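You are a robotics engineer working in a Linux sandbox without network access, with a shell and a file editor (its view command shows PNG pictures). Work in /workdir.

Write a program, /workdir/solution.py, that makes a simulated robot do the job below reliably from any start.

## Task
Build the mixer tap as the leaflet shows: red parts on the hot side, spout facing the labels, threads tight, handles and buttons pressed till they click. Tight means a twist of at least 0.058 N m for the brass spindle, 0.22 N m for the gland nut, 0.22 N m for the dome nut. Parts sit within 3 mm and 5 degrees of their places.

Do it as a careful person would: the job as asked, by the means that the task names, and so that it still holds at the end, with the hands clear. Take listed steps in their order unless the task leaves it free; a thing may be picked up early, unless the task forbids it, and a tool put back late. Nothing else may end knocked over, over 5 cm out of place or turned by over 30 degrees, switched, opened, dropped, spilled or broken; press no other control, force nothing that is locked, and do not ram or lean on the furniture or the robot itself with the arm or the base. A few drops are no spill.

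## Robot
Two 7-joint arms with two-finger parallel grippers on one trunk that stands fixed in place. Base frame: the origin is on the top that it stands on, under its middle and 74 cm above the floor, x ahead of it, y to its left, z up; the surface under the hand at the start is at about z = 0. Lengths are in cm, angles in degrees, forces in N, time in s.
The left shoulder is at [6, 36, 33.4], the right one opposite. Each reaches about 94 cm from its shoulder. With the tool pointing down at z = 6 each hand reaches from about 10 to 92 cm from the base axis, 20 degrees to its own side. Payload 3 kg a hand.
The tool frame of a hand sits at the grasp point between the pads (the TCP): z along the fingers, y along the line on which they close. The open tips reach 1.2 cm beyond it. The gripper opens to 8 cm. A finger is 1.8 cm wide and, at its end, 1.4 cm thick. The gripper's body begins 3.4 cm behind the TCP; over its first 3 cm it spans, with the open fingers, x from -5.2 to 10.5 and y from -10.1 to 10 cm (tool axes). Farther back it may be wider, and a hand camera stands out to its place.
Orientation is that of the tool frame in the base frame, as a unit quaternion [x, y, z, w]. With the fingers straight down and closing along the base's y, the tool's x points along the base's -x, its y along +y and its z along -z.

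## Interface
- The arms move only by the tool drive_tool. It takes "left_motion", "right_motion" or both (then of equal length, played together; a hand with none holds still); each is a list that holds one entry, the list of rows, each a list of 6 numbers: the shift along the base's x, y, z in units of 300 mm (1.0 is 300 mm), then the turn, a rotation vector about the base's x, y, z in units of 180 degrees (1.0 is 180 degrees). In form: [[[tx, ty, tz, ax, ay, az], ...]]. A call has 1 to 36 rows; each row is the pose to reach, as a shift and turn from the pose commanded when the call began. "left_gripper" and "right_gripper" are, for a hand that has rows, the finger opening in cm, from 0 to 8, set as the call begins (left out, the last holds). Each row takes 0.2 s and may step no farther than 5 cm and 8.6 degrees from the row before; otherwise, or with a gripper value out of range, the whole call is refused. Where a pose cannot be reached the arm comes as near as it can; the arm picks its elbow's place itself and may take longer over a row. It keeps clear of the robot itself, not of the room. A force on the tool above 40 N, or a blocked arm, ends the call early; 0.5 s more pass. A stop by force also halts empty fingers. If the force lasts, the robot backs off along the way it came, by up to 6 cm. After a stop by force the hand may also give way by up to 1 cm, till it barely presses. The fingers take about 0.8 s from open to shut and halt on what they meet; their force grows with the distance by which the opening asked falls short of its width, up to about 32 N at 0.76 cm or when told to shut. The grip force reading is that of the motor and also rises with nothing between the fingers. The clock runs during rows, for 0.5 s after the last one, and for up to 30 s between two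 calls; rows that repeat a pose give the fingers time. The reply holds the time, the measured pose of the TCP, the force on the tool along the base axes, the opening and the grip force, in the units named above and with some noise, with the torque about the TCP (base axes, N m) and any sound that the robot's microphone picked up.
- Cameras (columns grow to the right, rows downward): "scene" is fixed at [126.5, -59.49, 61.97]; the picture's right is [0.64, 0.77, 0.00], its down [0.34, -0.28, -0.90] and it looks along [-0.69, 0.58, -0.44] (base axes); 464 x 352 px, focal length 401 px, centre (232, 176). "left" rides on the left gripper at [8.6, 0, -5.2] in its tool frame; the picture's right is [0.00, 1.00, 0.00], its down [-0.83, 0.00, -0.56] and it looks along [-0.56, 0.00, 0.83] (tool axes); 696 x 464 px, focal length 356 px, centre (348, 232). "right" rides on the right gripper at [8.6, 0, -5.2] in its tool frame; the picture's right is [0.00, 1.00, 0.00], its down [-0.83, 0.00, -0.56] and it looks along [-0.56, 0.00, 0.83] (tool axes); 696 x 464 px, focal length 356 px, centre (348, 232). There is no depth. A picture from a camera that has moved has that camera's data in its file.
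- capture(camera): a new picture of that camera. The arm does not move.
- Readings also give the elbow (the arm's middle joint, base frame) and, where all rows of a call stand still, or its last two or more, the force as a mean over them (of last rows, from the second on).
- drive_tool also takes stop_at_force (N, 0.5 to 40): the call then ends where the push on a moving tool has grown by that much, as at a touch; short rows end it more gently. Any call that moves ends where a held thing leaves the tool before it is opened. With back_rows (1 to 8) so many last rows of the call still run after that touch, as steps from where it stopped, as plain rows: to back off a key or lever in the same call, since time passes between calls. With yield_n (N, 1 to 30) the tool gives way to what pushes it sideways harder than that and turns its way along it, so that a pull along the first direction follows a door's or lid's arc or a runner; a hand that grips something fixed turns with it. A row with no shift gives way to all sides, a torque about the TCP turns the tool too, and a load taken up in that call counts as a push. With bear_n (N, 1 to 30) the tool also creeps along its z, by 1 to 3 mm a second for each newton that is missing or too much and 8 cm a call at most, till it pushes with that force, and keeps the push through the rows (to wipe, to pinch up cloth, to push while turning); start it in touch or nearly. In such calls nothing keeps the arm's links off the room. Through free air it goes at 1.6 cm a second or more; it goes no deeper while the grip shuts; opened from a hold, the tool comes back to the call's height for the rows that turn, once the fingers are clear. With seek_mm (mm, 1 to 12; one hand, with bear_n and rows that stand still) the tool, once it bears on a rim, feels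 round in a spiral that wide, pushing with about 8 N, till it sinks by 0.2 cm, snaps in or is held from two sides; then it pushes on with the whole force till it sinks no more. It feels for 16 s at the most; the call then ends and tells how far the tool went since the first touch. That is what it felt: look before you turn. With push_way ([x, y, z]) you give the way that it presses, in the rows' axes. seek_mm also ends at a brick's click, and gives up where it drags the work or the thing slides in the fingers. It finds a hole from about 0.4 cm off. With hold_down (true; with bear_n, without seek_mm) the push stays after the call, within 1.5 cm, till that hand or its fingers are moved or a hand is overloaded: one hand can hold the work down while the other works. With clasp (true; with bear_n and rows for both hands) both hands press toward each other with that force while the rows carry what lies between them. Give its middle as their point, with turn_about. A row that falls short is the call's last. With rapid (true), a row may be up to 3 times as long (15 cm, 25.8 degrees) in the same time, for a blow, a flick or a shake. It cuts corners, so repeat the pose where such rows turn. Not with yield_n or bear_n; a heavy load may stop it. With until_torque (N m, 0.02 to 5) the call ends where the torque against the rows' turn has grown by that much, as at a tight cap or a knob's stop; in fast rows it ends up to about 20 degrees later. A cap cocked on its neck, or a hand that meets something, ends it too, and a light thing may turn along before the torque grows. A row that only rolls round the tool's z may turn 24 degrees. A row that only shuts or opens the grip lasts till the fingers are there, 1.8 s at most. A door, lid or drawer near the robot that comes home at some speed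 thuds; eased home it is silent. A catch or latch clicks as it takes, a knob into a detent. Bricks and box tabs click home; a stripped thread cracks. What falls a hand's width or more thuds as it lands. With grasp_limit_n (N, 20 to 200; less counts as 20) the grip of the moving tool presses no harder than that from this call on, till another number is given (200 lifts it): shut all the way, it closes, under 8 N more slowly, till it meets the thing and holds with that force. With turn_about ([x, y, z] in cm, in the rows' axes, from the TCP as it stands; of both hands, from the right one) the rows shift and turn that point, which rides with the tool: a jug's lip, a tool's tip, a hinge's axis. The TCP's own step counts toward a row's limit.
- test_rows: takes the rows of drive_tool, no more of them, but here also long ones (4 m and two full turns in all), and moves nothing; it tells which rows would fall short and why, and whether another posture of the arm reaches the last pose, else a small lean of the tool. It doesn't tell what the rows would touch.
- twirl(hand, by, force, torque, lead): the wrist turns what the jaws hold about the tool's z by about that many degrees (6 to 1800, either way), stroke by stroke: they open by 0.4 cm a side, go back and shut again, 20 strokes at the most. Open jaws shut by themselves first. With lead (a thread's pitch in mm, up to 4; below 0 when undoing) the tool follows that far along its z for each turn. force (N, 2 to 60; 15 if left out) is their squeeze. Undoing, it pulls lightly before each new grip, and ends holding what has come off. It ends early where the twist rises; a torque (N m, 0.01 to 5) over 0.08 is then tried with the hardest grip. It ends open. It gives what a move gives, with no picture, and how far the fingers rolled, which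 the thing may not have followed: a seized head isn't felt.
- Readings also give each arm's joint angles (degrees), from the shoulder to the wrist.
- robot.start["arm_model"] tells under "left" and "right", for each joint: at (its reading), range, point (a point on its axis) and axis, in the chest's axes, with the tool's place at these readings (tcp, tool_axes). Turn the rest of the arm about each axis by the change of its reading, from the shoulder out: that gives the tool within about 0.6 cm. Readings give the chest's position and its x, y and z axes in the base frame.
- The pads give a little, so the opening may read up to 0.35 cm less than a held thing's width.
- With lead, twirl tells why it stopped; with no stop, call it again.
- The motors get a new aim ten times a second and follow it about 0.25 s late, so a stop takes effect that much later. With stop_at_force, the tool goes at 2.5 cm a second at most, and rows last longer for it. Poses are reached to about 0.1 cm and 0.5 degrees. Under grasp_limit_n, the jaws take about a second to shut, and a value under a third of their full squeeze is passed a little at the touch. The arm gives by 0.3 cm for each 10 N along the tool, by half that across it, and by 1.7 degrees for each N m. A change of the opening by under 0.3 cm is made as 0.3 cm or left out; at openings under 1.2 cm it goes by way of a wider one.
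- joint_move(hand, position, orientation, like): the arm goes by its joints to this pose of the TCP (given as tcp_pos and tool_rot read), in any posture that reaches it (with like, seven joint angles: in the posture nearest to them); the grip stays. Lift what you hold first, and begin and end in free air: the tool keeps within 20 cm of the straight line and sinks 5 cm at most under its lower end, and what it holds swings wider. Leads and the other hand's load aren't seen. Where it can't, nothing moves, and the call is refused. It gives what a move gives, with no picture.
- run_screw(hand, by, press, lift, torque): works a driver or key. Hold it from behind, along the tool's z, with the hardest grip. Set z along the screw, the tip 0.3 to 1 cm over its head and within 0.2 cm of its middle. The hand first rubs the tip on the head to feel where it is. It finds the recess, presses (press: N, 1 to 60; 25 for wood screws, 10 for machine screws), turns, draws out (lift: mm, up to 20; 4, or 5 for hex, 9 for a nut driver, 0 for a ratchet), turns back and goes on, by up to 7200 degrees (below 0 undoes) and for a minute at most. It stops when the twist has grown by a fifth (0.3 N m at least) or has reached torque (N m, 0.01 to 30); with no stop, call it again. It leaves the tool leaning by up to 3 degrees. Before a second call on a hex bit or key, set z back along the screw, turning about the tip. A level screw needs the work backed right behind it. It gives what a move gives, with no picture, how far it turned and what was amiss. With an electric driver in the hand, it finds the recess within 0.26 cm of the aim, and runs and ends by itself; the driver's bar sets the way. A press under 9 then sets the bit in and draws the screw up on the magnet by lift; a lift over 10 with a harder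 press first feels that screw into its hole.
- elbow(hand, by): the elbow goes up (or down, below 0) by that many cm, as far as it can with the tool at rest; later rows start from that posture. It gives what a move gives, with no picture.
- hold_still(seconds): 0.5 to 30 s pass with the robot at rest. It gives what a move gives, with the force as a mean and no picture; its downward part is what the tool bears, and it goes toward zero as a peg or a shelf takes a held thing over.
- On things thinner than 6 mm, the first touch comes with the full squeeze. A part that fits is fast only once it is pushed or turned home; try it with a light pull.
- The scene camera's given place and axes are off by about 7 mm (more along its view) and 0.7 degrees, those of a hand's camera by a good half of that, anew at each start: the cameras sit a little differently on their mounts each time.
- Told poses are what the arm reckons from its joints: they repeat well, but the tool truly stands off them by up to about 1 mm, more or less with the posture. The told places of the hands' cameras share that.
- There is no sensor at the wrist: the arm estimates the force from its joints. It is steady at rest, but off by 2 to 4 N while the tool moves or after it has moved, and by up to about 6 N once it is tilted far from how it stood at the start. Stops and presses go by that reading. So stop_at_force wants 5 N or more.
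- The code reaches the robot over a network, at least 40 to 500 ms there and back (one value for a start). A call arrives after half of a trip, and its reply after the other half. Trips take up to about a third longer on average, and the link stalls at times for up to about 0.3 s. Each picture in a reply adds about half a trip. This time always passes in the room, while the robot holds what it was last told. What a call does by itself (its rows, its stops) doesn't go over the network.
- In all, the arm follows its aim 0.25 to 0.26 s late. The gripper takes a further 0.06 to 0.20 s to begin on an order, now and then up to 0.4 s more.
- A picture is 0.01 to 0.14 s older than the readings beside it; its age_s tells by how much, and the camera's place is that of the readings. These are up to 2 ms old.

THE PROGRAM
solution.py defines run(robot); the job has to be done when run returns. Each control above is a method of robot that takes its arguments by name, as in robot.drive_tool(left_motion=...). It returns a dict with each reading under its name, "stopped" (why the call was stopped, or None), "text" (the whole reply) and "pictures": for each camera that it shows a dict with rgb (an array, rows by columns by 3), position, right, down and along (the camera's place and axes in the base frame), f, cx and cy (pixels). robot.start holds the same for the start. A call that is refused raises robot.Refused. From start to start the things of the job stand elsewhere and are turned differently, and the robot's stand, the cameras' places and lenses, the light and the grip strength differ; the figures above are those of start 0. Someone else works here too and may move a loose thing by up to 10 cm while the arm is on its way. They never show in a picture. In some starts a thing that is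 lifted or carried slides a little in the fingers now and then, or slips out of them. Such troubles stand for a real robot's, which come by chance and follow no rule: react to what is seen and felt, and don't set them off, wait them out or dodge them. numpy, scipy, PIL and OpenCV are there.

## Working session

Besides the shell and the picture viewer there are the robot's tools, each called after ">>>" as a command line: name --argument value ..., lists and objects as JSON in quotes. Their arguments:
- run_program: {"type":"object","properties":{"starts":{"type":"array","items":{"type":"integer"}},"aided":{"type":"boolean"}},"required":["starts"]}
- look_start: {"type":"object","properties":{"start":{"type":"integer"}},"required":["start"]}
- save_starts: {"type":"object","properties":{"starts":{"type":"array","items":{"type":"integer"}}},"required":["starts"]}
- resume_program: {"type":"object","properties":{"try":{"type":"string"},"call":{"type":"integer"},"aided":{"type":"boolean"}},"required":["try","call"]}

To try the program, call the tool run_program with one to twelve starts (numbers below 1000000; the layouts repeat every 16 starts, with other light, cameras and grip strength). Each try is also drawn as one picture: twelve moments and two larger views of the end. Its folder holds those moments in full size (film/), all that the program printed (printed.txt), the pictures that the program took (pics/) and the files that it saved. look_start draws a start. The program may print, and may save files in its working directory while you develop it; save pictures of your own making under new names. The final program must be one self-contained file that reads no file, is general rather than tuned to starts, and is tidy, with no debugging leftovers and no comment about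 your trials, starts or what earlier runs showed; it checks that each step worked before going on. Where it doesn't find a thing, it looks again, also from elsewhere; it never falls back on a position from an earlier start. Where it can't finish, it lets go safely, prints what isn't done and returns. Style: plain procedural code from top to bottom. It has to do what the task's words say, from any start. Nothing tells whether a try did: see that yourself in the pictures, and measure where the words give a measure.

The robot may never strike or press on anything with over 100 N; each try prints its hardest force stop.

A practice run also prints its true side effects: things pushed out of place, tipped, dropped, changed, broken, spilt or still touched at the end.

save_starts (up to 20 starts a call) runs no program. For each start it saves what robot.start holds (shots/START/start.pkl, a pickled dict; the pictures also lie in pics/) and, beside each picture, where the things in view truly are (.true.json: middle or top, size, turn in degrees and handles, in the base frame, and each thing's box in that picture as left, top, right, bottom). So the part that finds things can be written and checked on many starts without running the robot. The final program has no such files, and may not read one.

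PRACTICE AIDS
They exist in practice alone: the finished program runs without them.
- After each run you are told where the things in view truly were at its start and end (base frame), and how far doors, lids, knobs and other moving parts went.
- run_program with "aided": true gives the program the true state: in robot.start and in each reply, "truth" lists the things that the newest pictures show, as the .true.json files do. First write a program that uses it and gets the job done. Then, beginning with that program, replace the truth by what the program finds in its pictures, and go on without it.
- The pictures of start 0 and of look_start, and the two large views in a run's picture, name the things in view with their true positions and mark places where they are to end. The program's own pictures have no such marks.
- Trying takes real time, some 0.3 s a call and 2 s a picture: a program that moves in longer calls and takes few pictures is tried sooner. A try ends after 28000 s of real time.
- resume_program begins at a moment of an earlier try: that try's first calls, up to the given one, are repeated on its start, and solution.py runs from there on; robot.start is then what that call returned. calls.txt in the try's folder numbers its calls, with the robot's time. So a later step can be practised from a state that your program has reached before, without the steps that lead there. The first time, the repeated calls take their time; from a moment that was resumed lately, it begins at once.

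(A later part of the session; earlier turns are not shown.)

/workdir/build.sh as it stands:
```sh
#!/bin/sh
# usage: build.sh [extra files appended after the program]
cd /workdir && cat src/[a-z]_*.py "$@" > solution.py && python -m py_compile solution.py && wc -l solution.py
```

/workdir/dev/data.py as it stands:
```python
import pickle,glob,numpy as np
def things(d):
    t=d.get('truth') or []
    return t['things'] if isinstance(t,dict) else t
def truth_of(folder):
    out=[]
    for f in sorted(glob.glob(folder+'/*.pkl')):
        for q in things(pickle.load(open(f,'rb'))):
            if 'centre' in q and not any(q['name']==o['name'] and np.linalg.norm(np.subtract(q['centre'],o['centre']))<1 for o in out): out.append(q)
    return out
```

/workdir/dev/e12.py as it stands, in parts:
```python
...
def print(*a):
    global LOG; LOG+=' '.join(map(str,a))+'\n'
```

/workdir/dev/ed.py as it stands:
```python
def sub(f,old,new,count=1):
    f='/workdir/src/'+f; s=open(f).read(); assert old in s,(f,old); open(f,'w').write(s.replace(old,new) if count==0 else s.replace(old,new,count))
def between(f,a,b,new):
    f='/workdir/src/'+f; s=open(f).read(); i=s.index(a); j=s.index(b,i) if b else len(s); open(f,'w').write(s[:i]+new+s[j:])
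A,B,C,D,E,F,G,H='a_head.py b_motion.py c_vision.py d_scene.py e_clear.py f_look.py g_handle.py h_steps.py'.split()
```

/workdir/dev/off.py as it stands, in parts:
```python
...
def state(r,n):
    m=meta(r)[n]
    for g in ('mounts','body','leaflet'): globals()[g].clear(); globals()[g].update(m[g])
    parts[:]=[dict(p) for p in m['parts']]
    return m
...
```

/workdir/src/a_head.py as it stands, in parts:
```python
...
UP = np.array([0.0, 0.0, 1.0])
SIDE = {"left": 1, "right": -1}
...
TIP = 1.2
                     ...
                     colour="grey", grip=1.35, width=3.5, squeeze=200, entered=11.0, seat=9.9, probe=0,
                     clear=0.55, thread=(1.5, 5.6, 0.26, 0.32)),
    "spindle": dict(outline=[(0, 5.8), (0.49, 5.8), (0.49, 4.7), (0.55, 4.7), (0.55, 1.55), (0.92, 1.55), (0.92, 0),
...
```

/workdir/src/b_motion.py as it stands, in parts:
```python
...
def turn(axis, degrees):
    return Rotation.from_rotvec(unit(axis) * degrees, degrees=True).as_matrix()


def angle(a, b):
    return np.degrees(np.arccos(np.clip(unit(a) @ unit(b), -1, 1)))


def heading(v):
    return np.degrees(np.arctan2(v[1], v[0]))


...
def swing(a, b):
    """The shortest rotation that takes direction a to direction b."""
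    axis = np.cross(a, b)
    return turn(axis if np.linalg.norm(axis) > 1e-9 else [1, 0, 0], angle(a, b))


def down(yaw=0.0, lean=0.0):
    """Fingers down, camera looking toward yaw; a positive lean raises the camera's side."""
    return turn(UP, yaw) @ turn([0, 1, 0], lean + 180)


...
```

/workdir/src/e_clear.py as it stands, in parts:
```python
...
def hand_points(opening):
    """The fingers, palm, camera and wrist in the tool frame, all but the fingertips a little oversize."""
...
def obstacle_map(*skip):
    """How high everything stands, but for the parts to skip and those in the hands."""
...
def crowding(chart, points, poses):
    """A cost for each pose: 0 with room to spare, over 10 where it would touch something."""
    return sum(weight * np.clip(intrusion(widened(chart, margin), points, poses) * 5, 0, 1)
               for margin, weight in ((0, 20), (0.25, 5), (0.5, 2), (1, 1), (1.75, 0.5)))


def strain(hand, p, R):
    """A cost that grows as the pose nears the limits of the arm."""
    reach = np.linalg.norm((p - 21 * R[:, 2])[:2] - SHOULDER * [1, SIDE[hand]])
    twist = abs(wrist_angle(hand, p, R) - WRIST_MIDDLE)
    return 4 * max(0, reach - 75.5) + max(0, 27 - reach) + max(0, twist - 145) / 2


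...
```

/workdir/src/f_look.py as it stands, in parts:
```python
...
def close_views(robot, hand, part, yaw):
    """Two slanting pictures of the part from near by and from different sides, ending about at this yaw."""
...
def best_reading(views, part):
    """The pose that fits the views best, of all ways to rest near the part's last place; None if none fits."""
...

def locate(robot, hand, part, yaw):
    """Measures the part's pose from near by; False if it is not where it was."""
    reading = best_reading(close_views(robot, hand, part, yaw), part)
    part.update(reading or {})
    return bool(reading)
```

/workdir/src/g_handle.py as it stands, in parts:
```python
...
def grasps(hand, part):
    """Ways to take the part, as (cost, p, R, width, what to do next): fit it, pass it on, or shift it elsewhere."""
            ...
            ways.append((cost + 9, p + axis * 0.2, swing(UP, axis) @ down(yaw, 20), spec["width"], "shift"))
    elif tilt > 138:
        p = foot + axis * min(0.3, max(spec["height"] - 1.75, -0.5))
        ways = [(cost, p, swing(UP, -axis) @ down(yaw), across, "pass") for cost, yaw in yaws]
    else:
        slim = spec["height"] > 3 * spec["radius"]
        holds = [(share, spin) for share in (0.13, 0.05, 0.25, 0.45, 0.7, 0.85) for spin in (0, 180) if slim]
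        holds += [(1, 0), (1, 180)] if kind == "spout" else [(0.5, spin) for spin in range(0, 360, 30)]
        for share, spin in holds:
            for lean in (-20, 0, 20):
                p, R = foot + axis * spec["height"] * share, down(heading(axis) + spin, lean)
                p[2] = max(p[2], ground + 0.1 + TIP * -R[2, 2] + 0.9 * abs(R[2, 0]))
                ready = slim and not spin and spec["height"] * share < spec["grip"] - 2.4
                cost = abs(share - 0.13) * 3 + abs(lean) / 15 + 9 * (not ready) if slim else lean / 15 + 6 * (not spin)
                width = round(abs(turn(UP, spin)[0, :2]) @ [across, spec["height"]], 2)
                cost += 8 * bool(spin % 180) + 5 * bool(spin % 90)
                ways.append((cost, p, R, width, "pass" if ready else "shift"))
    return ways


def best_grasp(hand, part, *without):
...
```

View /workdir/v/a.png

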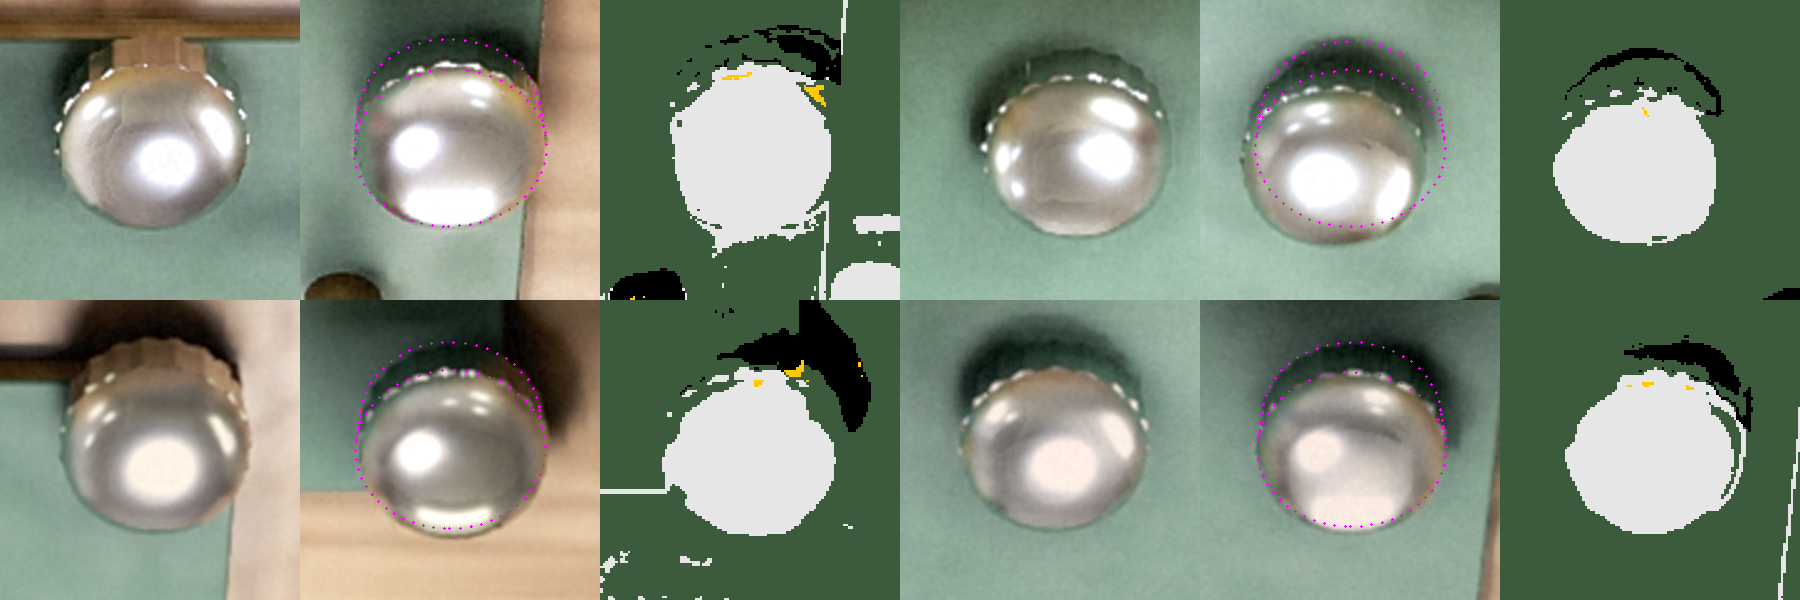

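```bash
cd /workdir; cat > /tmp/e3.py <<'EOF'
exec(open('dev/ed.py').read())
sub(A,'clear=0.55, thread=(1.5','clear=0.52, thread=(1.5')
between(F,'def locate(',None,'''def locate(robot, hand, part, yaw):
    """Measures the part's pose from near by, if need be from other sides too; False if it is not where it was."""
    for spin in (0, 105):
        reading = best_reading(close_views(robot, hand, part, yaw + spin), part)
        if reading:
            part.update(reading)
            return True
    return False


''')
EOF
python /tmp/e3.py; ./build.sh; cat > /tmp/g.py <<'EOF'
exec(open('dev/off.py').read())
state('026_64',719)
part=[p for p in parts if p['kind']=='dome nut'][0]; part['state']='loose'; print(part['p'],part['R'][:,2])
for h in SIDE:
    t=time.time(); c,p,R,w,then=best_grasp(h,part); print(h,c,p,heading(-(swing(R[:,2],-UP)@R)[:,0]),angle(R[:,2],-UP),w,then,time.time()-t)
EOF
python /tmp/g.py
```

```text
1602 solution.pyTraceback (most recent call last):
  File "/tmp/g.py", line 2, in <module>
    state('026_64',719)
    ~~~~~^^^^^^^^^^^^^^
  File "<string>", line 43, in state
KeyError: 719
```

```bash
cd /workdir; sed -i 's/719/720/' /tmp/g.py; python /tmp/g.py
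```

```text
[ 57.36 -10.99   2.75] [-0.19  0.98  0.02]
left 34.0480232007292 [ 57.17 -10.01   2.77] -79.32107436705056 20.000000000474873 3.52 shift 0.060385942459106445
right 38.90621524516175 [ 57.17 -10.01   2.77] 100.67892563312948 20.000000000474873 3.52 shift 0.04894900321960449
```

```bash
cd /workdir; cat > /tmp/e4.py <<'EOF'
exec(open('dev/ed.py').read())
sub(G,'''        for share, spin in holds:
            for lean in (-20, 0, 20):
                p, R = foot + axis * spec["height"] * share, down(heading(axis) + spin, lean)
                p[2] = max(p[2], ground + 0.1 + TIP * -R[2, 2] + 0.9 * abs(R[2, 0]))
                ready = slim and not spin and spec["height"] * share < spec["grip"] - 2.4
                cost = abs(share - 0.13) * 3 + abs(lean) / 15 + 9 * (not ready) if slim else lean / 15 + 6 * (not spin)
                width = round(abs(turn(UP, spin)[0, :2]) @ [across, spec["height"]], 2)
                cost += 8 * bool(spin % 180) + 5 * bool(spin % 90)
                ways.append((cost, p, R, width, "pass" if ready else "shift"))
''','''        for (share, spin), lean, rise in itertools.product(holds, (-20, 0, 20), (0, 0.95)):
            p, R = foot + axis * spec["height"] * share + UP * rise, down(heading(axis) + spin, lean)
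            p[2] = max(p[2], ground + 0.1 + TIP * -R[2, 2] + 0.9 * abs(R[2, 0]))
            ready = slim and not spin and not rise and spec["height"] * share < spec["grip"] - 2.4
            cost = abs(share - 0.13) * 3 + abs(lean) / 15 + 9 * (not ready) if slim else lean / 15 + 6 * (not spin)
            cost += 8 * bool(spin % 180) + 4 * bool(spin % 90) + 6 * rise
            width = round(abs(turn(UP, spin)[0, :2]) @ [across, spec["height"]], 2)
            ways.append((cost, p, R, width, "pass" if ready else "shift"))
''')
EOF
python /tmp/e4.py; ./build.sh; cat >> /tmp/g.py <<'EOF'
chart=obstacle_map(part)
for cost,p,R,w,then in grasps('left',part):
    if angle(R[:,2],-UP)<1: print('%.0f'%cost,p,'%.0f'%heading(-R[:,0]),w,[float(crowding(chart,hand_points(w+1.1),[(p-R[:,2]*b,R)])[0].round()) for b in (0,3)],'%.0f'%strain('left',p,R))
EOF
python /tmp/g.py
```

```text
1601 solution.py
[ 57.36 -10.99   2.75] [-0.19  0.98  0.02]
left 30.22727970187032 [ 57.17 -10.01   3.72] 130.67892563309948 20.00000000047491 4.05 shift 0.0742192268371582
right 27.316134097798187 [ 57.17 -10.01   3.72] 130.67892563309948 20.00000000047491 4.05 shift 0.0478367805480957
6 [ 57.17 -10.01   2.77] 101 3.52 [28.0, 28.0] 10
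12 [ 57.17 -10.01   3.72] 101 3.52 [28.0, 28.0] 10
12 [ 57.17 -10.01   2.77] 131 4.05 [28.0, 28.0] 0
18 [ 57.17 -10.01   3.72] 131 4.05 [28.0, 28.0] 0
12 [ 57.17 -10.01   2.77] 161 3.49 [28.0, 28.0] 0
18 [ 57.17 -10.01   3.72] 161 3.49 [28.0, 28.0] 0
8 [ 57.17 -10.01   2.77] -169 2.0 [28.0, 28.0] 0
14 [ 57.17 -10.01   3.72] -169 2.0 [28.0, 28.0] 0
12 [ 57.17 -10.01   2.77] -139 3.49 [28.0, 28.0] 0
18 [ 57.17 -10.01   3.72] -139 3.49 [28.0, 28.0] 0
12 [ 57.17 -10.01   2.77] -109 4.05 [28.0, 28.0] 0
18 [ 57.17 -10.01   3.72] -109 4.05 [28.0, 8.0] 0
0 [ 57.17 -10.01   2.77] -79 3.52 [28.0, 28.0] 0
6 [ 57.17 -10.01   3.72] -79 3.52 [28.0, 28.0] 0
12 [ 57.17 -10.01   2.77] -49 4.05 [28.0, 28.0] 0
18 [ 57.17 -10.01   3.72] -49 4.05 [28.0, 28.0] 0
12 [ 57.17 -10.01   2.77] -19 3.49 [28.0, 28.0] 0
18 [ 57.17 -10.01   3.72] -19 3.49 [28.0, 28.0] 0
8 [ 57.17 -10.01   2.77] 11 2.0 [28.0, 28.0] 0
14 [ 57.17 -10.01   3.72] 11 2.0 [28.0, 28.0] 0
12 [ 57.17 -10.01   2.77] 41 3.49 [28.0, 28.0] 0
18 [ 57.17 -10.01   3.72] 41 3.49 [28.0, 28.0] 0
12 [ 57.17 -10.01   2.77] 71 4.05 [28.0, 28.0] 10
18 [ 57.17 -10.01   3.72] 71 4.05 [28.0, 8.0] 10
```

```bash
cd /workdir; cp -r src dev/src_030; ./build.sh dev/wrap.py
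```

```text
1678 solution.py
```

>>> run_program --starts '[80,82,83,84,85,87,88,90,91,93]' --aided true

```text
start 80: the program ran to its end; ended at 1578 s after 513 calls; force stops 0; side effects: none; picture: runs/030_start80/film.png
truly, at the start (base frame, cm): red jumper valve middle [59.3, 18.1, 2.5], turned -21.0 degrees; brass washer middle [67.0, -28.5, 2.2], turned 90.0 degrees; cone packing middle [59.5, -35.0, 2.3], turned 90.0 degrees; black jumper valve middle [53.9, -28.5, 2.5], turned 155.0 degrees; brass washer middle [67.0, 26.5, 2.2], turned 90.0 degrees; cone packing middle [59.5, 33.0, 2.3], turned 90.0 degrees; spout seal middle [67.0, -35.0, 2.2], turned 90.0 degrees; swivel spout middle [65.7, 0.1, 2.9], turned -105.0 degrees; brass spindle middle [43.5, -34.1, 1.7], turned 168.0 degrees; gland nut middle [54.5, -34.5, 2.0], turned -150.0 degrees; fluted handle middle [64.0, -23.3, 2.6], turned 96.0 degrees; red index button middle [71.4, 19.7, 1.7], turned 177.0 degrees; brass spindle middle [65.6, 9.6, 1.7], turned 110.0 degrees; gland nut middle [51.3, 19.6, 2.0], turned 91.0 degrees; fluted handle middle [34.9, 25.2, 1.7], turned -141.0 degrees; blue index button middle [47.4, -27.7, 1.7], turned 146.0 degrees
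truly, at the end (base frame, cm): spout seal middle [50.6, -1.0, 5.9], turned -173.0 degrees; swivel spout middle [56.9, -0.9, 8.4], turned 90.0 degrees; gland nut middle [50.5, -11.1, 8.1], turned -164.0 degrees; fluted handle middle [50.5, -11.1, 11.6], turned 108.0 degrees; red index button middle [50.5, -11.1, 13.5], turned 169.0 degrees; fluted handle middle [50.5, 9.2, 11.6], turned -141.0 degrees; blue index button middle [50.5, 9.2, 13.5], turned 146.0 degrees; dome nut middle [50.5, -1.0, 10.9], turned 125.0 degrees; yellow t-shirt middle [35.0, 63.1, 0.2], its own corners (two of the hem, then the upper outer ends) [[18.3, 40.0, 0.2], [51.6, 40.0, 0.2], [60.2, 74.6, 0.3], [9.7, 74.6, 0.3]], the middle of its top edge [35.0, 83.4, 0.2], 100% lying open
troubles 0 []
end t1578 calls 513 cpu 87 real 2965 fitted 17

start 82: the program ran to its end; ended at 1324 s after 544 calls; force stops 0; side effects: none; picture: runs/030_start82/film.png
truly, at the start (base frame, cm): brass washer middle [67.0, -33.5, 2.2], turned 90.0 degrees; cone packing middle [59.5, -40.0, 2.3], turned 90.0 degrees; black jumper valve middle [58.4, -35.6, 2.5], turned 86.0 degrees; brass washer middle [67.0, 21.5, 2.2], turned 90.0 degrees; cone packing middle [59.5, 28.0, 2.3], turned 90.0 degrees; spout seal middle [67.0, -40.0, 2.2], turned 90.0 degrees; swivel spout middle [60.7, -13.9, 2.9], turned -167.0 degrees; brass spindle middle [53.1, -38.1, 1.7], turned -156.0 degrees; gland nut middle [49.0, -29.3, 2.0], turned -33.0 degrees; fluted handle middle [42.3, -38.0, 2.6], turned -135.0 degrees; brass spindle middle [59.1, 7.6, 1.7], turned -113.0 degrees; gland nut middle [53.8, 12.9, 2.0], turned 98.0 degrees; fluted handle middle [42.0, 24.2, 2.6], turned 125.0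 degrees; blue index button middle [56.6, -27.7, 1.7], turned -166.0 degrees; dome nut middle [50.0, 25.6, 1.9], turned 62.0 degrees; mixer body middle [50.5, -6.0, 5.9], turned 90.0 degrees
truly, at the end (base frame, cm): spout seal middle [58.5, 1.0, 1.2], turned -15.0 degrees; swivel spout middle [56.9, -6.0, 7.8], turned 90.0 degrees; brass spindle middle [50.5, -16.1, 9.1], turned -48.0 degrees; gland nut middle [50.5, -16.1, 8.1], turned -81.0 degrees; fluted handle middle [42.3, -38.0, 2.6], turned -135.0 degrees; red index button middle [42.2, 1.5, 1.7], turned 8.0 degrees; brass spindle middle [50.4, 4.2, 9.1], turned -84.0 degrees; gland nut middle [50.4, 4.2, 8.1], turned 162.0 degrees; fluted handle middle [42.0, 24.2, 2.6], turned 125.0 degrees; blue index button middle [56.6, -27.7, 1.7], turned -166.0 degrees; dome nut middle [50.0, 25.6, 1.9], turned 62.0 degrees; mixer body middle [50.5, -6.0, 5.9], turned 90.0 degrees; tap board middle [55.5, -6.0, 1.6], turned 90.0 degrees; tap leaflet middle [21.1, -7.3, 13.3], turned 93.0 degrees; yellow t-shirt middle [35.0, 58.1, 0.2], its own corners (two of the hem, then the upper outer ends) [[18.3, 35.0, 0.2], [51.6, 35.0, 0.2], [60.2, 69.6, 0.3], [9.7, 69.6, 0.3]], the middle of its top edge [35.0, 78.4, 0.2], 100% lying open
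dev cap
troubles 4 ['#152 the spindle slipped in the fingers', '#332 the jaws missed the gland nut', '#425 the seal slipped in the fingers']
end t1324 calls 544 cpu 737 real 2890 fitted 11

start 83: the program ran to its end; ended at 1751 s after 579 calls; force stops 1, the hardest at 42 N; side effects: none; picture: runs/030_start83/film.png
truly, at the start (base frame, cm): brass washer middle [67.0, -33.5, 2.2], turned 90.0 degrees; cone packing middle [59.5, -40.0, 2.3], turned 90.0 degrees; black jumper valve middle [52.2, -32.8, 2.5], turned 167.0 degrees; brass washer middle [67.0, 21.5, 2.2], turned 90.0 degrees; cone packing middle [59.5, 28.0, 2.3], turned 90.0 degrees; spout seal middle [67.0, -40.0, 2.2], turned 90.0 degrees; swivel spout middle [68.4, -19.4, 2.5], turned 73.0 degrees; brass spindle middle [40.4, -33.7, 1.7], turned 26.0 degrees; gland nut middle [49.0, -28.0, 2.0], turned -2.0 degrees; fluted handle middle [53.6, -38.6, 2.6], turned -114.0 degrees; red index button middle [51.5, 21.0, 1.7], turned -92.0 degrees; brass spindle middle [49.8, 13.0, 1.7], turned 140.0 degrees; gland nut middle [64.9, 5.7, 2.0], turned 102.0 degrees; fluted handle middle [40.4, 1.9, 2.6], turned -46.0 degrees; blue index button middle [46.9, -35.3, 1.7], turned -134.0 degrees; dome nut middle [69.5, 32.7, 1.7], turned 133.0 degrees
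truly, at the end (base frame, cm): spout seal middle [50.5, -5.9, 5.9], turned 177.0 degrees; swivel spout middle [56.9, -5.9, 8.4], turned 91.0 degrees; gland nut middle [50.5, -16.1, 8.1], turned -44.0 degrees; fluted handle middle [50.5, 4.2, 11.6], turned -113.0 degrees; red index button middle [50.5, -16.1, 13.5], turned -93.0 degrees; gland nut middle [50.5, 4.2, 8.1], turned 117.0 degrees; fluted handle middle [50.5, -16.1, 11.6], turned -2.0 degrees; blue index button middle [50.5, 4.2, 13.4], turned -132.0 degrees; dome nut middle [50.5, -6.0, 10.9], turned -7.0 degrees; yellow t-shirt middle [35.0, 58.1, 0.2], its own corners (two of the hem, then the upper outer ends) [[18.3, 35.0, 0.2], [51.6, 35.0, 0.2], [60.2, 69.6, 0.3], [9.7, 69.6, 0.3]], the middle of its top edge [35.0, 78.4, 0.2], 100% lying open
troubles 1 ['#371 the spout does not go in']
end t1751 calls 579 cpu 105 real 3572 fitted 17

start 84: the program ran to its end; ended at 1995 s after 732 calls; force stops 0; side effects: none; picture: runs/030_start84/film.png
truly, at the start (base frame, cm): red jumper valve middle [45.2, 8.8, 2.5], turned -135.0 degrees; brass washer middle [67.0, -38.5, 2.2], turned 90.0 degrees; cone packing middle [59.5, -45.0, 2.3], turned 90.0 degrees; black jumper valve middle [63.1, -39.8, 2.5], turned -85.0 degrees; brass washer middle [67.0, 16.5, 2.2], turned 90.0 degrees; cone packing middle [59.5, 23.0, 2.3], turned 90.0 degrees; spout seal middle [67.0, -45.0, 2.2], turned 90.0 degrees; swivel spout middle [69.4, -21.6, 2.4], turned -120.0 degrees; brass spindle middle [72.0, -36.4, 1.3], turned 91.0 degrees; gland nut middle [63.8, -32.0, 2.0], turned -30.0 degrees; fluted handle middle [53.6, -42.9, 2.6], turned -96.0 degrees; brass spindle middle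 [62.6, 7.4, 1.7], turned 115.0 degrees; gland nut middle [69.8, 1.0, 2.0], turned -10.0 degrees; fluted handle middle [47.1, 24.4, 2.6], turned 46.0 degrees; blue index button middle [44.5, -48.9, 1.7], turned 120.0 degrees; dome nut middle [67.6, 27.9, 1.6], turned -89.0 degrees
truly, at the end (base frame, cm): spout seal middle [50.6, -10.9, 5.9], turned 179.0 degrees; swivel spout middle [56.9, -10.9, 8.4], turned 90.0 degrees; gland nut middle [50.5, -21.1, 8.1], turned -69.0 degrees; fluted handle middle [50.5, -21.1, 11.6], turned -79.0 degrees; red index button middle [50.5, -21.1, 13.5], turned 11.0 degrees; gland nut middle [50.5, -0.8, 8.1], turned -66.0 degrees; fluted handle middle [50.5, -0.8, 11.6], turned 50.0 degrees; blue index button middle [50.5, -0.8, 13.5], turned 123.0 degrees; dome nut middle [50.5, -11.0, 10.9], turned -77.0 degrees; yellow t-shirt middle [35.0, 53.1, 0.2], its own corners (two of the hem, then the upper outer ends) [[18.3, 30.0, 0.2], [51.6, 30.0, 0.2], [60.2, 64.6, 0.3], [9.7, 64.6, 0.3]], the middle of its top edge [35.0, 73.4, 0.2], 100% lying open
troubles 5 ['#261 the jaws missed the gland nut', '#352 the seal slipped in the fingers', '#430 the spout slipped in the fingers']
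end t1995 calls 732 cpu 392 real 3827 fitted 17

start 85: the program ran to its end; ended at 1151 s after 423 calls; force stops 0; side effects: none; picture: runs/030_start85/film.png
truly, at the start (base frame, cm): brass washer middle [67.0, -33.5, 2.2], turned 90.0 degrees; cone packing middle [59.5, -40.0, 2.3], turned 90.0 degrees; black jumper valve middle [52.2, -29.5, 2.5], turned 135.0 degrees; brass washer middle [67.0, 21.5, 2.2], turned 90.0 degrees; cone packing middle [59.5, 28.0, 2.3], turned 90.0 degrees; spout seal middle [67.0, -40.0, 2.2], turned 90.0 degrees; swivel spout middle [69.3, -9.5, 2.5], turned 60.0 degrees; brass spindle middle [42.0, -30.5, 1.7], turned -154.0 degrees; gland nut middle [57.8, -31.6, 2.0], turned 57.0 degrees; fluted handle middle [42.0, -43.6, 2.6], turned 138.0 degrees; red index button middle [60.7, 21.5, 1.7], turned 175.0 degrees; brass spindle middle [70.9, 20.3, 1.7], turned 161.0 degrees; gland nut middle [53.5, 21.1, 2.0], turned -54.0 degrees; fluted handle middle [45.2, 28.1, 2.6], turned 153.0 degrees; blue index button middle [53.3, -42.6, 1.7], turned -7.0 degrees; dome nut middle [64.7, 31.9, 1.9], turned 66.0 degrees
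truly, at the end (base frame, cm): spout seal middle [67.0, -39.9, 2.2], turned 90.0 degrees; swivel spout middle [69.3, -9.4, 2.5], turned 60.0 degrees; brass spindle middle [50.4, 4.4, 10.1], turned -121.0 degrees; gland nut middle [50.6, -15.8, 8.3], turned 42.0 degrees; fluted handle middle [42.0, -43.5, 2.6], turned 138.0 degrees; red index button middle [60.7, 21.6, 1.7], turned 175.0 degrees; gland nut middle [50.4, 4.4, 9.7], turned -52.0 degrees; fluted handle middle [45.2, 28.2, 2.6], turned 153.0 degrees; blue index button middle [53.3, -42.5, 1.7], turned -7.0 degrees; dome nut middle [64.7, 32.0, 1.9], turned 66.0 degrees; yellow t-shirt middle [35.0, 58.1, 0.2], its own corners (two of the hem, then the upper outer ends) [[18.3, 35.0, 0.2], [51.6, 35.0, 0.2], [60.2, 69.6, 0.3], [9.8, 69.6, 0.3]], the middle of its top edge [35.0, 78.4, 0.2], 100% lying open; tap leaflet middle [27.2, -15.4, 13.3], turned 89.0 degrees
Stopped: no gland nut is to be seen. Not done: gland nut (cold), seal (post), spout (post), dome nut (post), handle (hot), handle (cold), red button (hot), blue button (cold).
troubles 3 ['#97 the spindle slipped in the fingers', '#326 the gland nut does not go in', '#421 no gland nut is to be seen']
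end t1151 calls 423 cpu 275 real 2171 fitted 9

start 87: the program ran to its end; ended at 797 s after 297 calls; force stops 0; side effects: none; picture: runs/030_start87/film.png
truly, at the start (base frame, cm): brass washer middle [67.0, -33.5, 2.2], turned 90.0 degrees; cone packing middle [59.5, -40.0, 2.3], turned 90.0 degrees; black jumper valve middle [71.4, -27.7, 2.5], turned 154.0 degrees; brass washer middle [67.0, 21.5, 2.2], turned 90.0 degrees; cone packing middle [59.5, 28.0, 2.3], turned 90.0 degrees; spout seal middle [67.0, -40.0, 2.2], turned 90.0 degrees; swivel spout middle [67.3, -10.5, 2.4], turned -110.0 degrees; brass spindle middle [40.8, -33.4, 1.7], turned -81.0 degrees; gland nut middle [60.7, -30.0, 2.0], turned 34.0 degrees; fluted handle middle [49.5, -35.2, 2.6], turned 5.0 degrees; red index button middle [64.5, 10.1, 1.7], turned 93.0 degrees; brass spindle middle [42.7, 8.7, 1.7], turned -37.0 degrees; gland nut middle [70.2, 9.0, 2.0], turned 125.0 degrees; fluted handle middle [42.6, 28.3, 2.6], turned 34.0 degrees; blue index button middle [45.2, -42.7, 1.7], turned 157.0 degrees; dome nut middle [54.5, 23.5, 1.9], turned 153.0 degrees
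truly, at the end (base frame, cm): brass washer middle [50.5, -16.1, 8.0], turned 135.0 degrees; cone packing middle [59.5, -40.0, 2.3], turned 90.0 degrees; cone packing middle [59.5, 28.0, 2.3], turned 90.0 degrees; spout seal middle [67.0, -40.0, 2.2], turned 90.0 degrees; swivel spout middle [67.3, -10.5, 2.4], turned -110.0 degrees; brass spindle middle [50.5, -16.1, 9.1], turned -49.0 degrees; gland nut middle [60.7, -30.0, 2.0], turned 34.0 degrees; fluted handle middle [49.5, -35.2, 2.6], turned 5.0 degrees; red index button middle [64.5, 10.1, 1.7], turned 93.0 degrees; brass spindle middle [50.5, 4.2, 9.1], turned -50.0 degrees; gland nut middle [70.2, 9.0, 2.0], turned 125.0 degrees; fluted handle middle [42.6, 28.3, 2.6], turned 34.0 degrees; blue index button middle [45.2, -42.7, 1.7], turned 157.0 degrees; dome nut middle [54.5, 23.5, 1.9], turned 153.0 degrees; yellow t-shirt middle [35.0, 58.1, 0.2], its own corners (two of the hem, then the upper outer ends) [[18.3, 35.0, 0.2], [51.6, 35.0, 0.2], [60.2, 69.6, 0.3], [9.7, 69.6, 0.3]], the middle of its top edge [35.0, 78.4, 0.2], 100% lying open
Stopped: no washer is to be seen. Not done: washer (cold), packing (hot), packing (cold), gland nut (hot), gland nut (cold), seal (post), spout (post), dome nut (post), handle (hot), handle (cold), red button (hot), blue button (cold).
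troubles 2 ['#212 the washer is not at its site', '#295 no washer is to be seen']
end t797 calls 297 cpu 121 real 1251 fitted 5

start 88: the program ran to its end; ended at 1606 s after 589 calls; force stops 0; side effects: none; picture: runs/030_start88/film.png
truly, at the start (base frame, cm): red jumper valve middle [50.0, 13.3, 2.5], turned -79.0 degrees; brass washer middle [67.0, -33.5, 2.2], turned 90.0 degrees; cone packing middle [59.5, -40.0, 2.3], turned 90.0 degrees; black jumper valve middle [70.3, -27.9, 2.5], turned 142.0 degrees; brass washer middle [67.0, 21.5, 2.2], turned 90.0 degrees; cone packing middle [59.5, 28.0, 2.3], turned 90.0 degrees; spout seal middle [67.0, -40.0, 2.2], turned 90.0 degrees; swivel spout middle [67.0, -6.6, 3.1], turned 180.0 degrees; brass spindle middle [40.4, -28.1, 1.6], turned -95.0 degrees; gland nut middle [51.7, -31.7, 2.0], turned 68.0 degrees; fluted handle middle [42.1, -41.5, 2.6], turned 153.0 degrees; red index button middle [57.1, 12.7, 1.7], turned -130.0 degrees; brass spindle middle [61.1, 14.1, 1.7], turned -6.0 degrees; gland nut middle [67.0, 12.8, 2.0], turned -35.0 degrees; fluted handle middle [37.9, 27.1, 2.1], turned -93.0 degrees; blue index button middle [53.7, -37.1, 1.7], turned -166.0 degrees
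truly, at the end (base frame, cm): spout seal middle [50.6, -6.0, 5.9], turned 170.0 degrees; swivel spout middle [56.9, -6.0, 8.4], turned 90.0 degrees; gland nut middle [50.5, -16.2, 8.1], turned 87.0 degrees; fluted handle middle [50.5, -16.2, 11.6], turned 154.0 degrees; red index button middle [50.5, -16.2, 13.5], turned -128.0 degrees; gland nut middle [50.5, 4.1, 8.1], turned -47.0 degrees; fluted handle middle [50.5, 4.1, 11.6], turned -168.0 degrees; blue index button middle [50.5, 4.1, 13.4], turned -166.0 degrees; dome nut middle [50.5, -6.0, 10.9], turned -85.0 degrees; yellow t-shirt middle [35.0, 58.1, 0.2], its own corners (two of the hem, then the upper outer ends) [[18.3, 35.0, 0.2], [51.6, 35.0, 0.2], [60.2, 69.6, 0.3], [9.8, 69.6, 0.3]], the middle of its top edge [35.0, 78.4, 0.2], 100% lying open
troubles 2 ['#165 the washer slipped in the fingers', '#218 the washer slipped in the fingers']
end t1606 calls 589 cpu 101 real 3052 fitted 17

start 90: the program ran to its end; ended at 1449 s after 496 calls; force stops 0; side effects: none; picture: runs/030_start90/film.png
truly, at the start (base frame, cm): red jumper valve middle [70.0, 12.7, 2.5], turned -22.0 degrees; brass washer middle [67.0, -33.5, 2.2], turned 90.0 degrees; cone packing middle [59.5, -40.0, 2.3], turned 90.0 degrees; black jumper valve middle [71.1, -37.4, 2.5], turned 81.0 degrees; brass washer middle [67.0, 21.5, 2.2], turned 90.0 degrees; cone packing middle [59.5, 28.0, 2.3], turned 90.0 degrees; spout seal middle [67.0, -40.0, 2.2], turned 90.0 degrees; swivel spout middle [71.0, -12.3, 2.5], turned 37.0 degrees; brass spindle middle [55.5, -34.1, 1.7], turned -144.0 degrees; gland nut middle [53.5, -28.0, 2.0], turned -161.0 degrees; fluted handle middle [69.9, -27.4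, 2.6], turned 48.0 degrees; red index button middle [63.2, 16.9, 1.7], turned -104.0 degrees; brass spindle middle [53.6, 15.1, 1.7], turned -132.0 degrees; gland nut middle [62.2, 11.6, 2.0], turned -18.0 degrees; fluted handle middle [36.4, 27.1, 1.7], turned 136.0 degrees; blue index button middle [47.3, -43.8, 1.7], turned 80.0 degrees
truly, at the end (base frame, cm): spout seal middle [50.6, -5.9, 5.9], turned 152.0 degrees; swivel spout middle [56.9, -6.1, 8.4], turned 88.0 degrees; gland nut middle [50.5, -16.1, 8.1], turned -159.0 degrees; fluted handle middle [50.5, -16.1, 11.6], turned 45.0 degrees; red index button middle [50.5, -16.1, 13.4], turned -103.0 degrees; gland nut middle [50.5, 4.2, 8.1], turned -74.0 degrees; fluted handle middle [50.5, 4.2, 11.6], turned 138.0 degrees; blue index button middle [50.5, 4.2, 13.5], turned 80.0 degrees; dome nut middle [50.5, -6.0, 10.9], turned 95.0 degrees; yellow t-shirt middle [35.0, 58.1, 0.2], its own corners (two of the hem, then the upper outer ends) [[18.3, 35.0, 0.2], [51.6, 35.0, 0.2], [60.2, 69.6, 0.3], [9.7, 69.6, 0.3]], the middle of its top edge [35.0, 78.4, 0.2], 100% lying open; tap leaflet middle [24.3, -14.1, 13.3], turned 93.0 degrees
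troubles 0 []
end t1449 calls 496 cpu 102 real 2891 fitted 17

start 91: the program ran to its end; ended at 1223 s after 446 calls; force stops 0; side effects: none; picture: runs/030_start91/film.png
truly, at the start (base frame, cm): red jumper valve middle [60.0, 10.8, 2.5], turned -55.0 degrees; brass washer middle [67.0, -28.5, 2.2], turned 90.0 degrees; cone packing middle [59.5, -35.0, 2.3], turned 90.0 degrees; black jumper valve middle [42.9, -36.1, 2.5], turned -104.0 degrees; brass washer middle [67.0, 26.5, 2.2], turned 90.0 degrees; cone packing middle [59.5, 33.0, 2.3], turned 90.0 degrees; spout seal middle [67.0, -35.0, 2.2], turned 90.0 degrees; swivel spout middle [65.8, -12.0, 2.5], turned 93.0 degrees; brass spindle middle [48.8, -25.7, 1.7], turned -117.0 degrees; gland nut middle [50.4, -33.9, 2.0], turned 7.0 degrees; fluted handle middle [41.3, -23.7, 2.6], turned -70.0 degrees; red index button middle [63.9, 15.7, 1.7], turned -101.0 degrees; gland nut middle [54.0, 21.7, 2.0], turned -139.0 degrees; fluted handle middle [49.2, 35.7, 2.6], turned 176.0 degrees; blue index button middle [56.8, -29.7, 1.7], turned -160.0 degrees; dome nut middle [64.8, 35.0, 1.9], turned -169.0 degrees
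truly, at the end (base frame, cm): spout seal middle [50.6, -0.8, 9.4], turned 161.0 degrees; swivel spout middle [65.8, -12.0, 2.5], turned 92.0 degrees; brass spindle middle [50.5, -11.1, 9.1], turned -49.0 degrees; gland nut middle [50.5, -11.1, 8.1], turned -6.0 degrees; fluted handle middle [41.3, -23.7, 2.6], turned -70.0 degrees; red index button middle [63.9, 15.7, 1.7], turned -101.0 degrees; brass spindle middle [50.5, 9.2, 9.1], turned -69.0 degrees; gland nut middle [50.5, 9.2, 8.1], turned -167.0 degrees; fluted handle middle [49.2, 35.7, 2.6], turned 176.0 degrees; blue index button middle [56.8, -29.7, 1.7], turned -160.0 degrees; dome nut middle [64.8, 35.0, 1.9], turned -169.0 degrees; yellow t-shirt middle [35.0, 63.1, 0.2], its own corners (two of the hem, then the upper outer ends) [[18.3, 40.0, 0.2], [51.6, 40.0, 0.2], [60.2, 74.6, 0.3], [9.8, 74.6, 0.3]], the middle of its top edge [35.0, 83.4, 0.2], 100% lying open
Stopped: no seal is to be seen. Not done: seal (post), spout (post), dome nut (post), handle (hot), handle (cold), red button (hot), blue button (cold).
troubles 3 ['#346 the seal is not on its seat', '#361 the seal slipped in the fingers', '#443 no seal is to be seen']
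end t1223 calls 445 cpu 137 real 2322 fitted 10

start 93: the program ran to its end; ended at 1516 s after 548 calls; force stops 1, the hardest at 40 N; side effects: none; picture: runs/030_start93/film.png
truly, at the start (base frame, cm): red jumper valve middle [67.0, 6.8, 2.5], turned 147.0 degrees; brass washer middle [67.0, -38.5, 2.2], turned 90.0 degrees; cone packing middle [59.5, -45.0, 2.3], turned 90.0 degrees; black jumper valve middle [54.1, -43.5, 2.5], turned -73.0 degrees; brass washer middle [67.0, 16.5, 2.2], turned 90.0 degrees; cone packing middle [59.5, 23.0, 2.3], turned 90.0 degrees; spout seal middle [67.0, -45.0, 2.2], turned 90.0 degrees; swivel spout middle [69.1, -12.4, 2.7], turned -46.0 degrees; brass spindle middle [42.4, -33.4, 1.7], turned 156.0 degrees; gland nut middle [53.0, -34.6, 2.0], turned -113.0 degrees; fluted handle middle [41.7, -44.6, 2.6], turned 102.0 degrees; red index button middle [71.1, 13.5, 1.7], turned -131.0 degrees; brass spindle middle [43.2, 4.6, 1.7], turned 165.0 degrees; gland nut middle [41.8, -9.1, 2.0], turned -171.0 degrees; fluted handle middle [34.8, 15.9, 1.7], turned -45.0 degrees; blue index button middle [52.9, -52.6, 0.8], turned 92.0 degrees
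truly, at the end (base frame, cm): spout seal middle [50.5, -11.0, 5.9], turned -136.0 degrees; swivel spout middle [56.9, -11.0, 8.4], turned 90.0 degrees; gland nut middle [50.5, -21.2, 8.1], turned -125.0 degrees; fluted handle middle [50.5, -21.2, 11.6], turned 103.0 degrees; red index button middle [50.5, -21.2, 13.6], turned -130.0 degrees; gland nut middle [50.5, -0.9, 8.1], turned -180.0 degrees; fluted handle middle [50.5, -0.9, 11.6], turned -45.0 degrees; blue index button middle [50.5, -0.9, 13.5], turned -77.0 degrees; dome nut middle [50.5, -11.0, 10.9], turned -169.0 degrees; yellow t-shirt middle [35.0, 53.1, 0.2], its own corners (two of the hem, then the upper outer ends) [[18.3, 30.0, 0.2], [51.6, 30.0, 0.2], [60.2, 64.6, 0.3], [9.7, 64.6, 0.3]], the middle of its top edge [35.0, 73.4, 0.2], 100% lying open; tap leaflet middle [24.2, -17.5, 13.3], turned 95.0 degrees
troubles 0 []
end t1516 calls 548 cpu 109 real 3118 fitted 17
```

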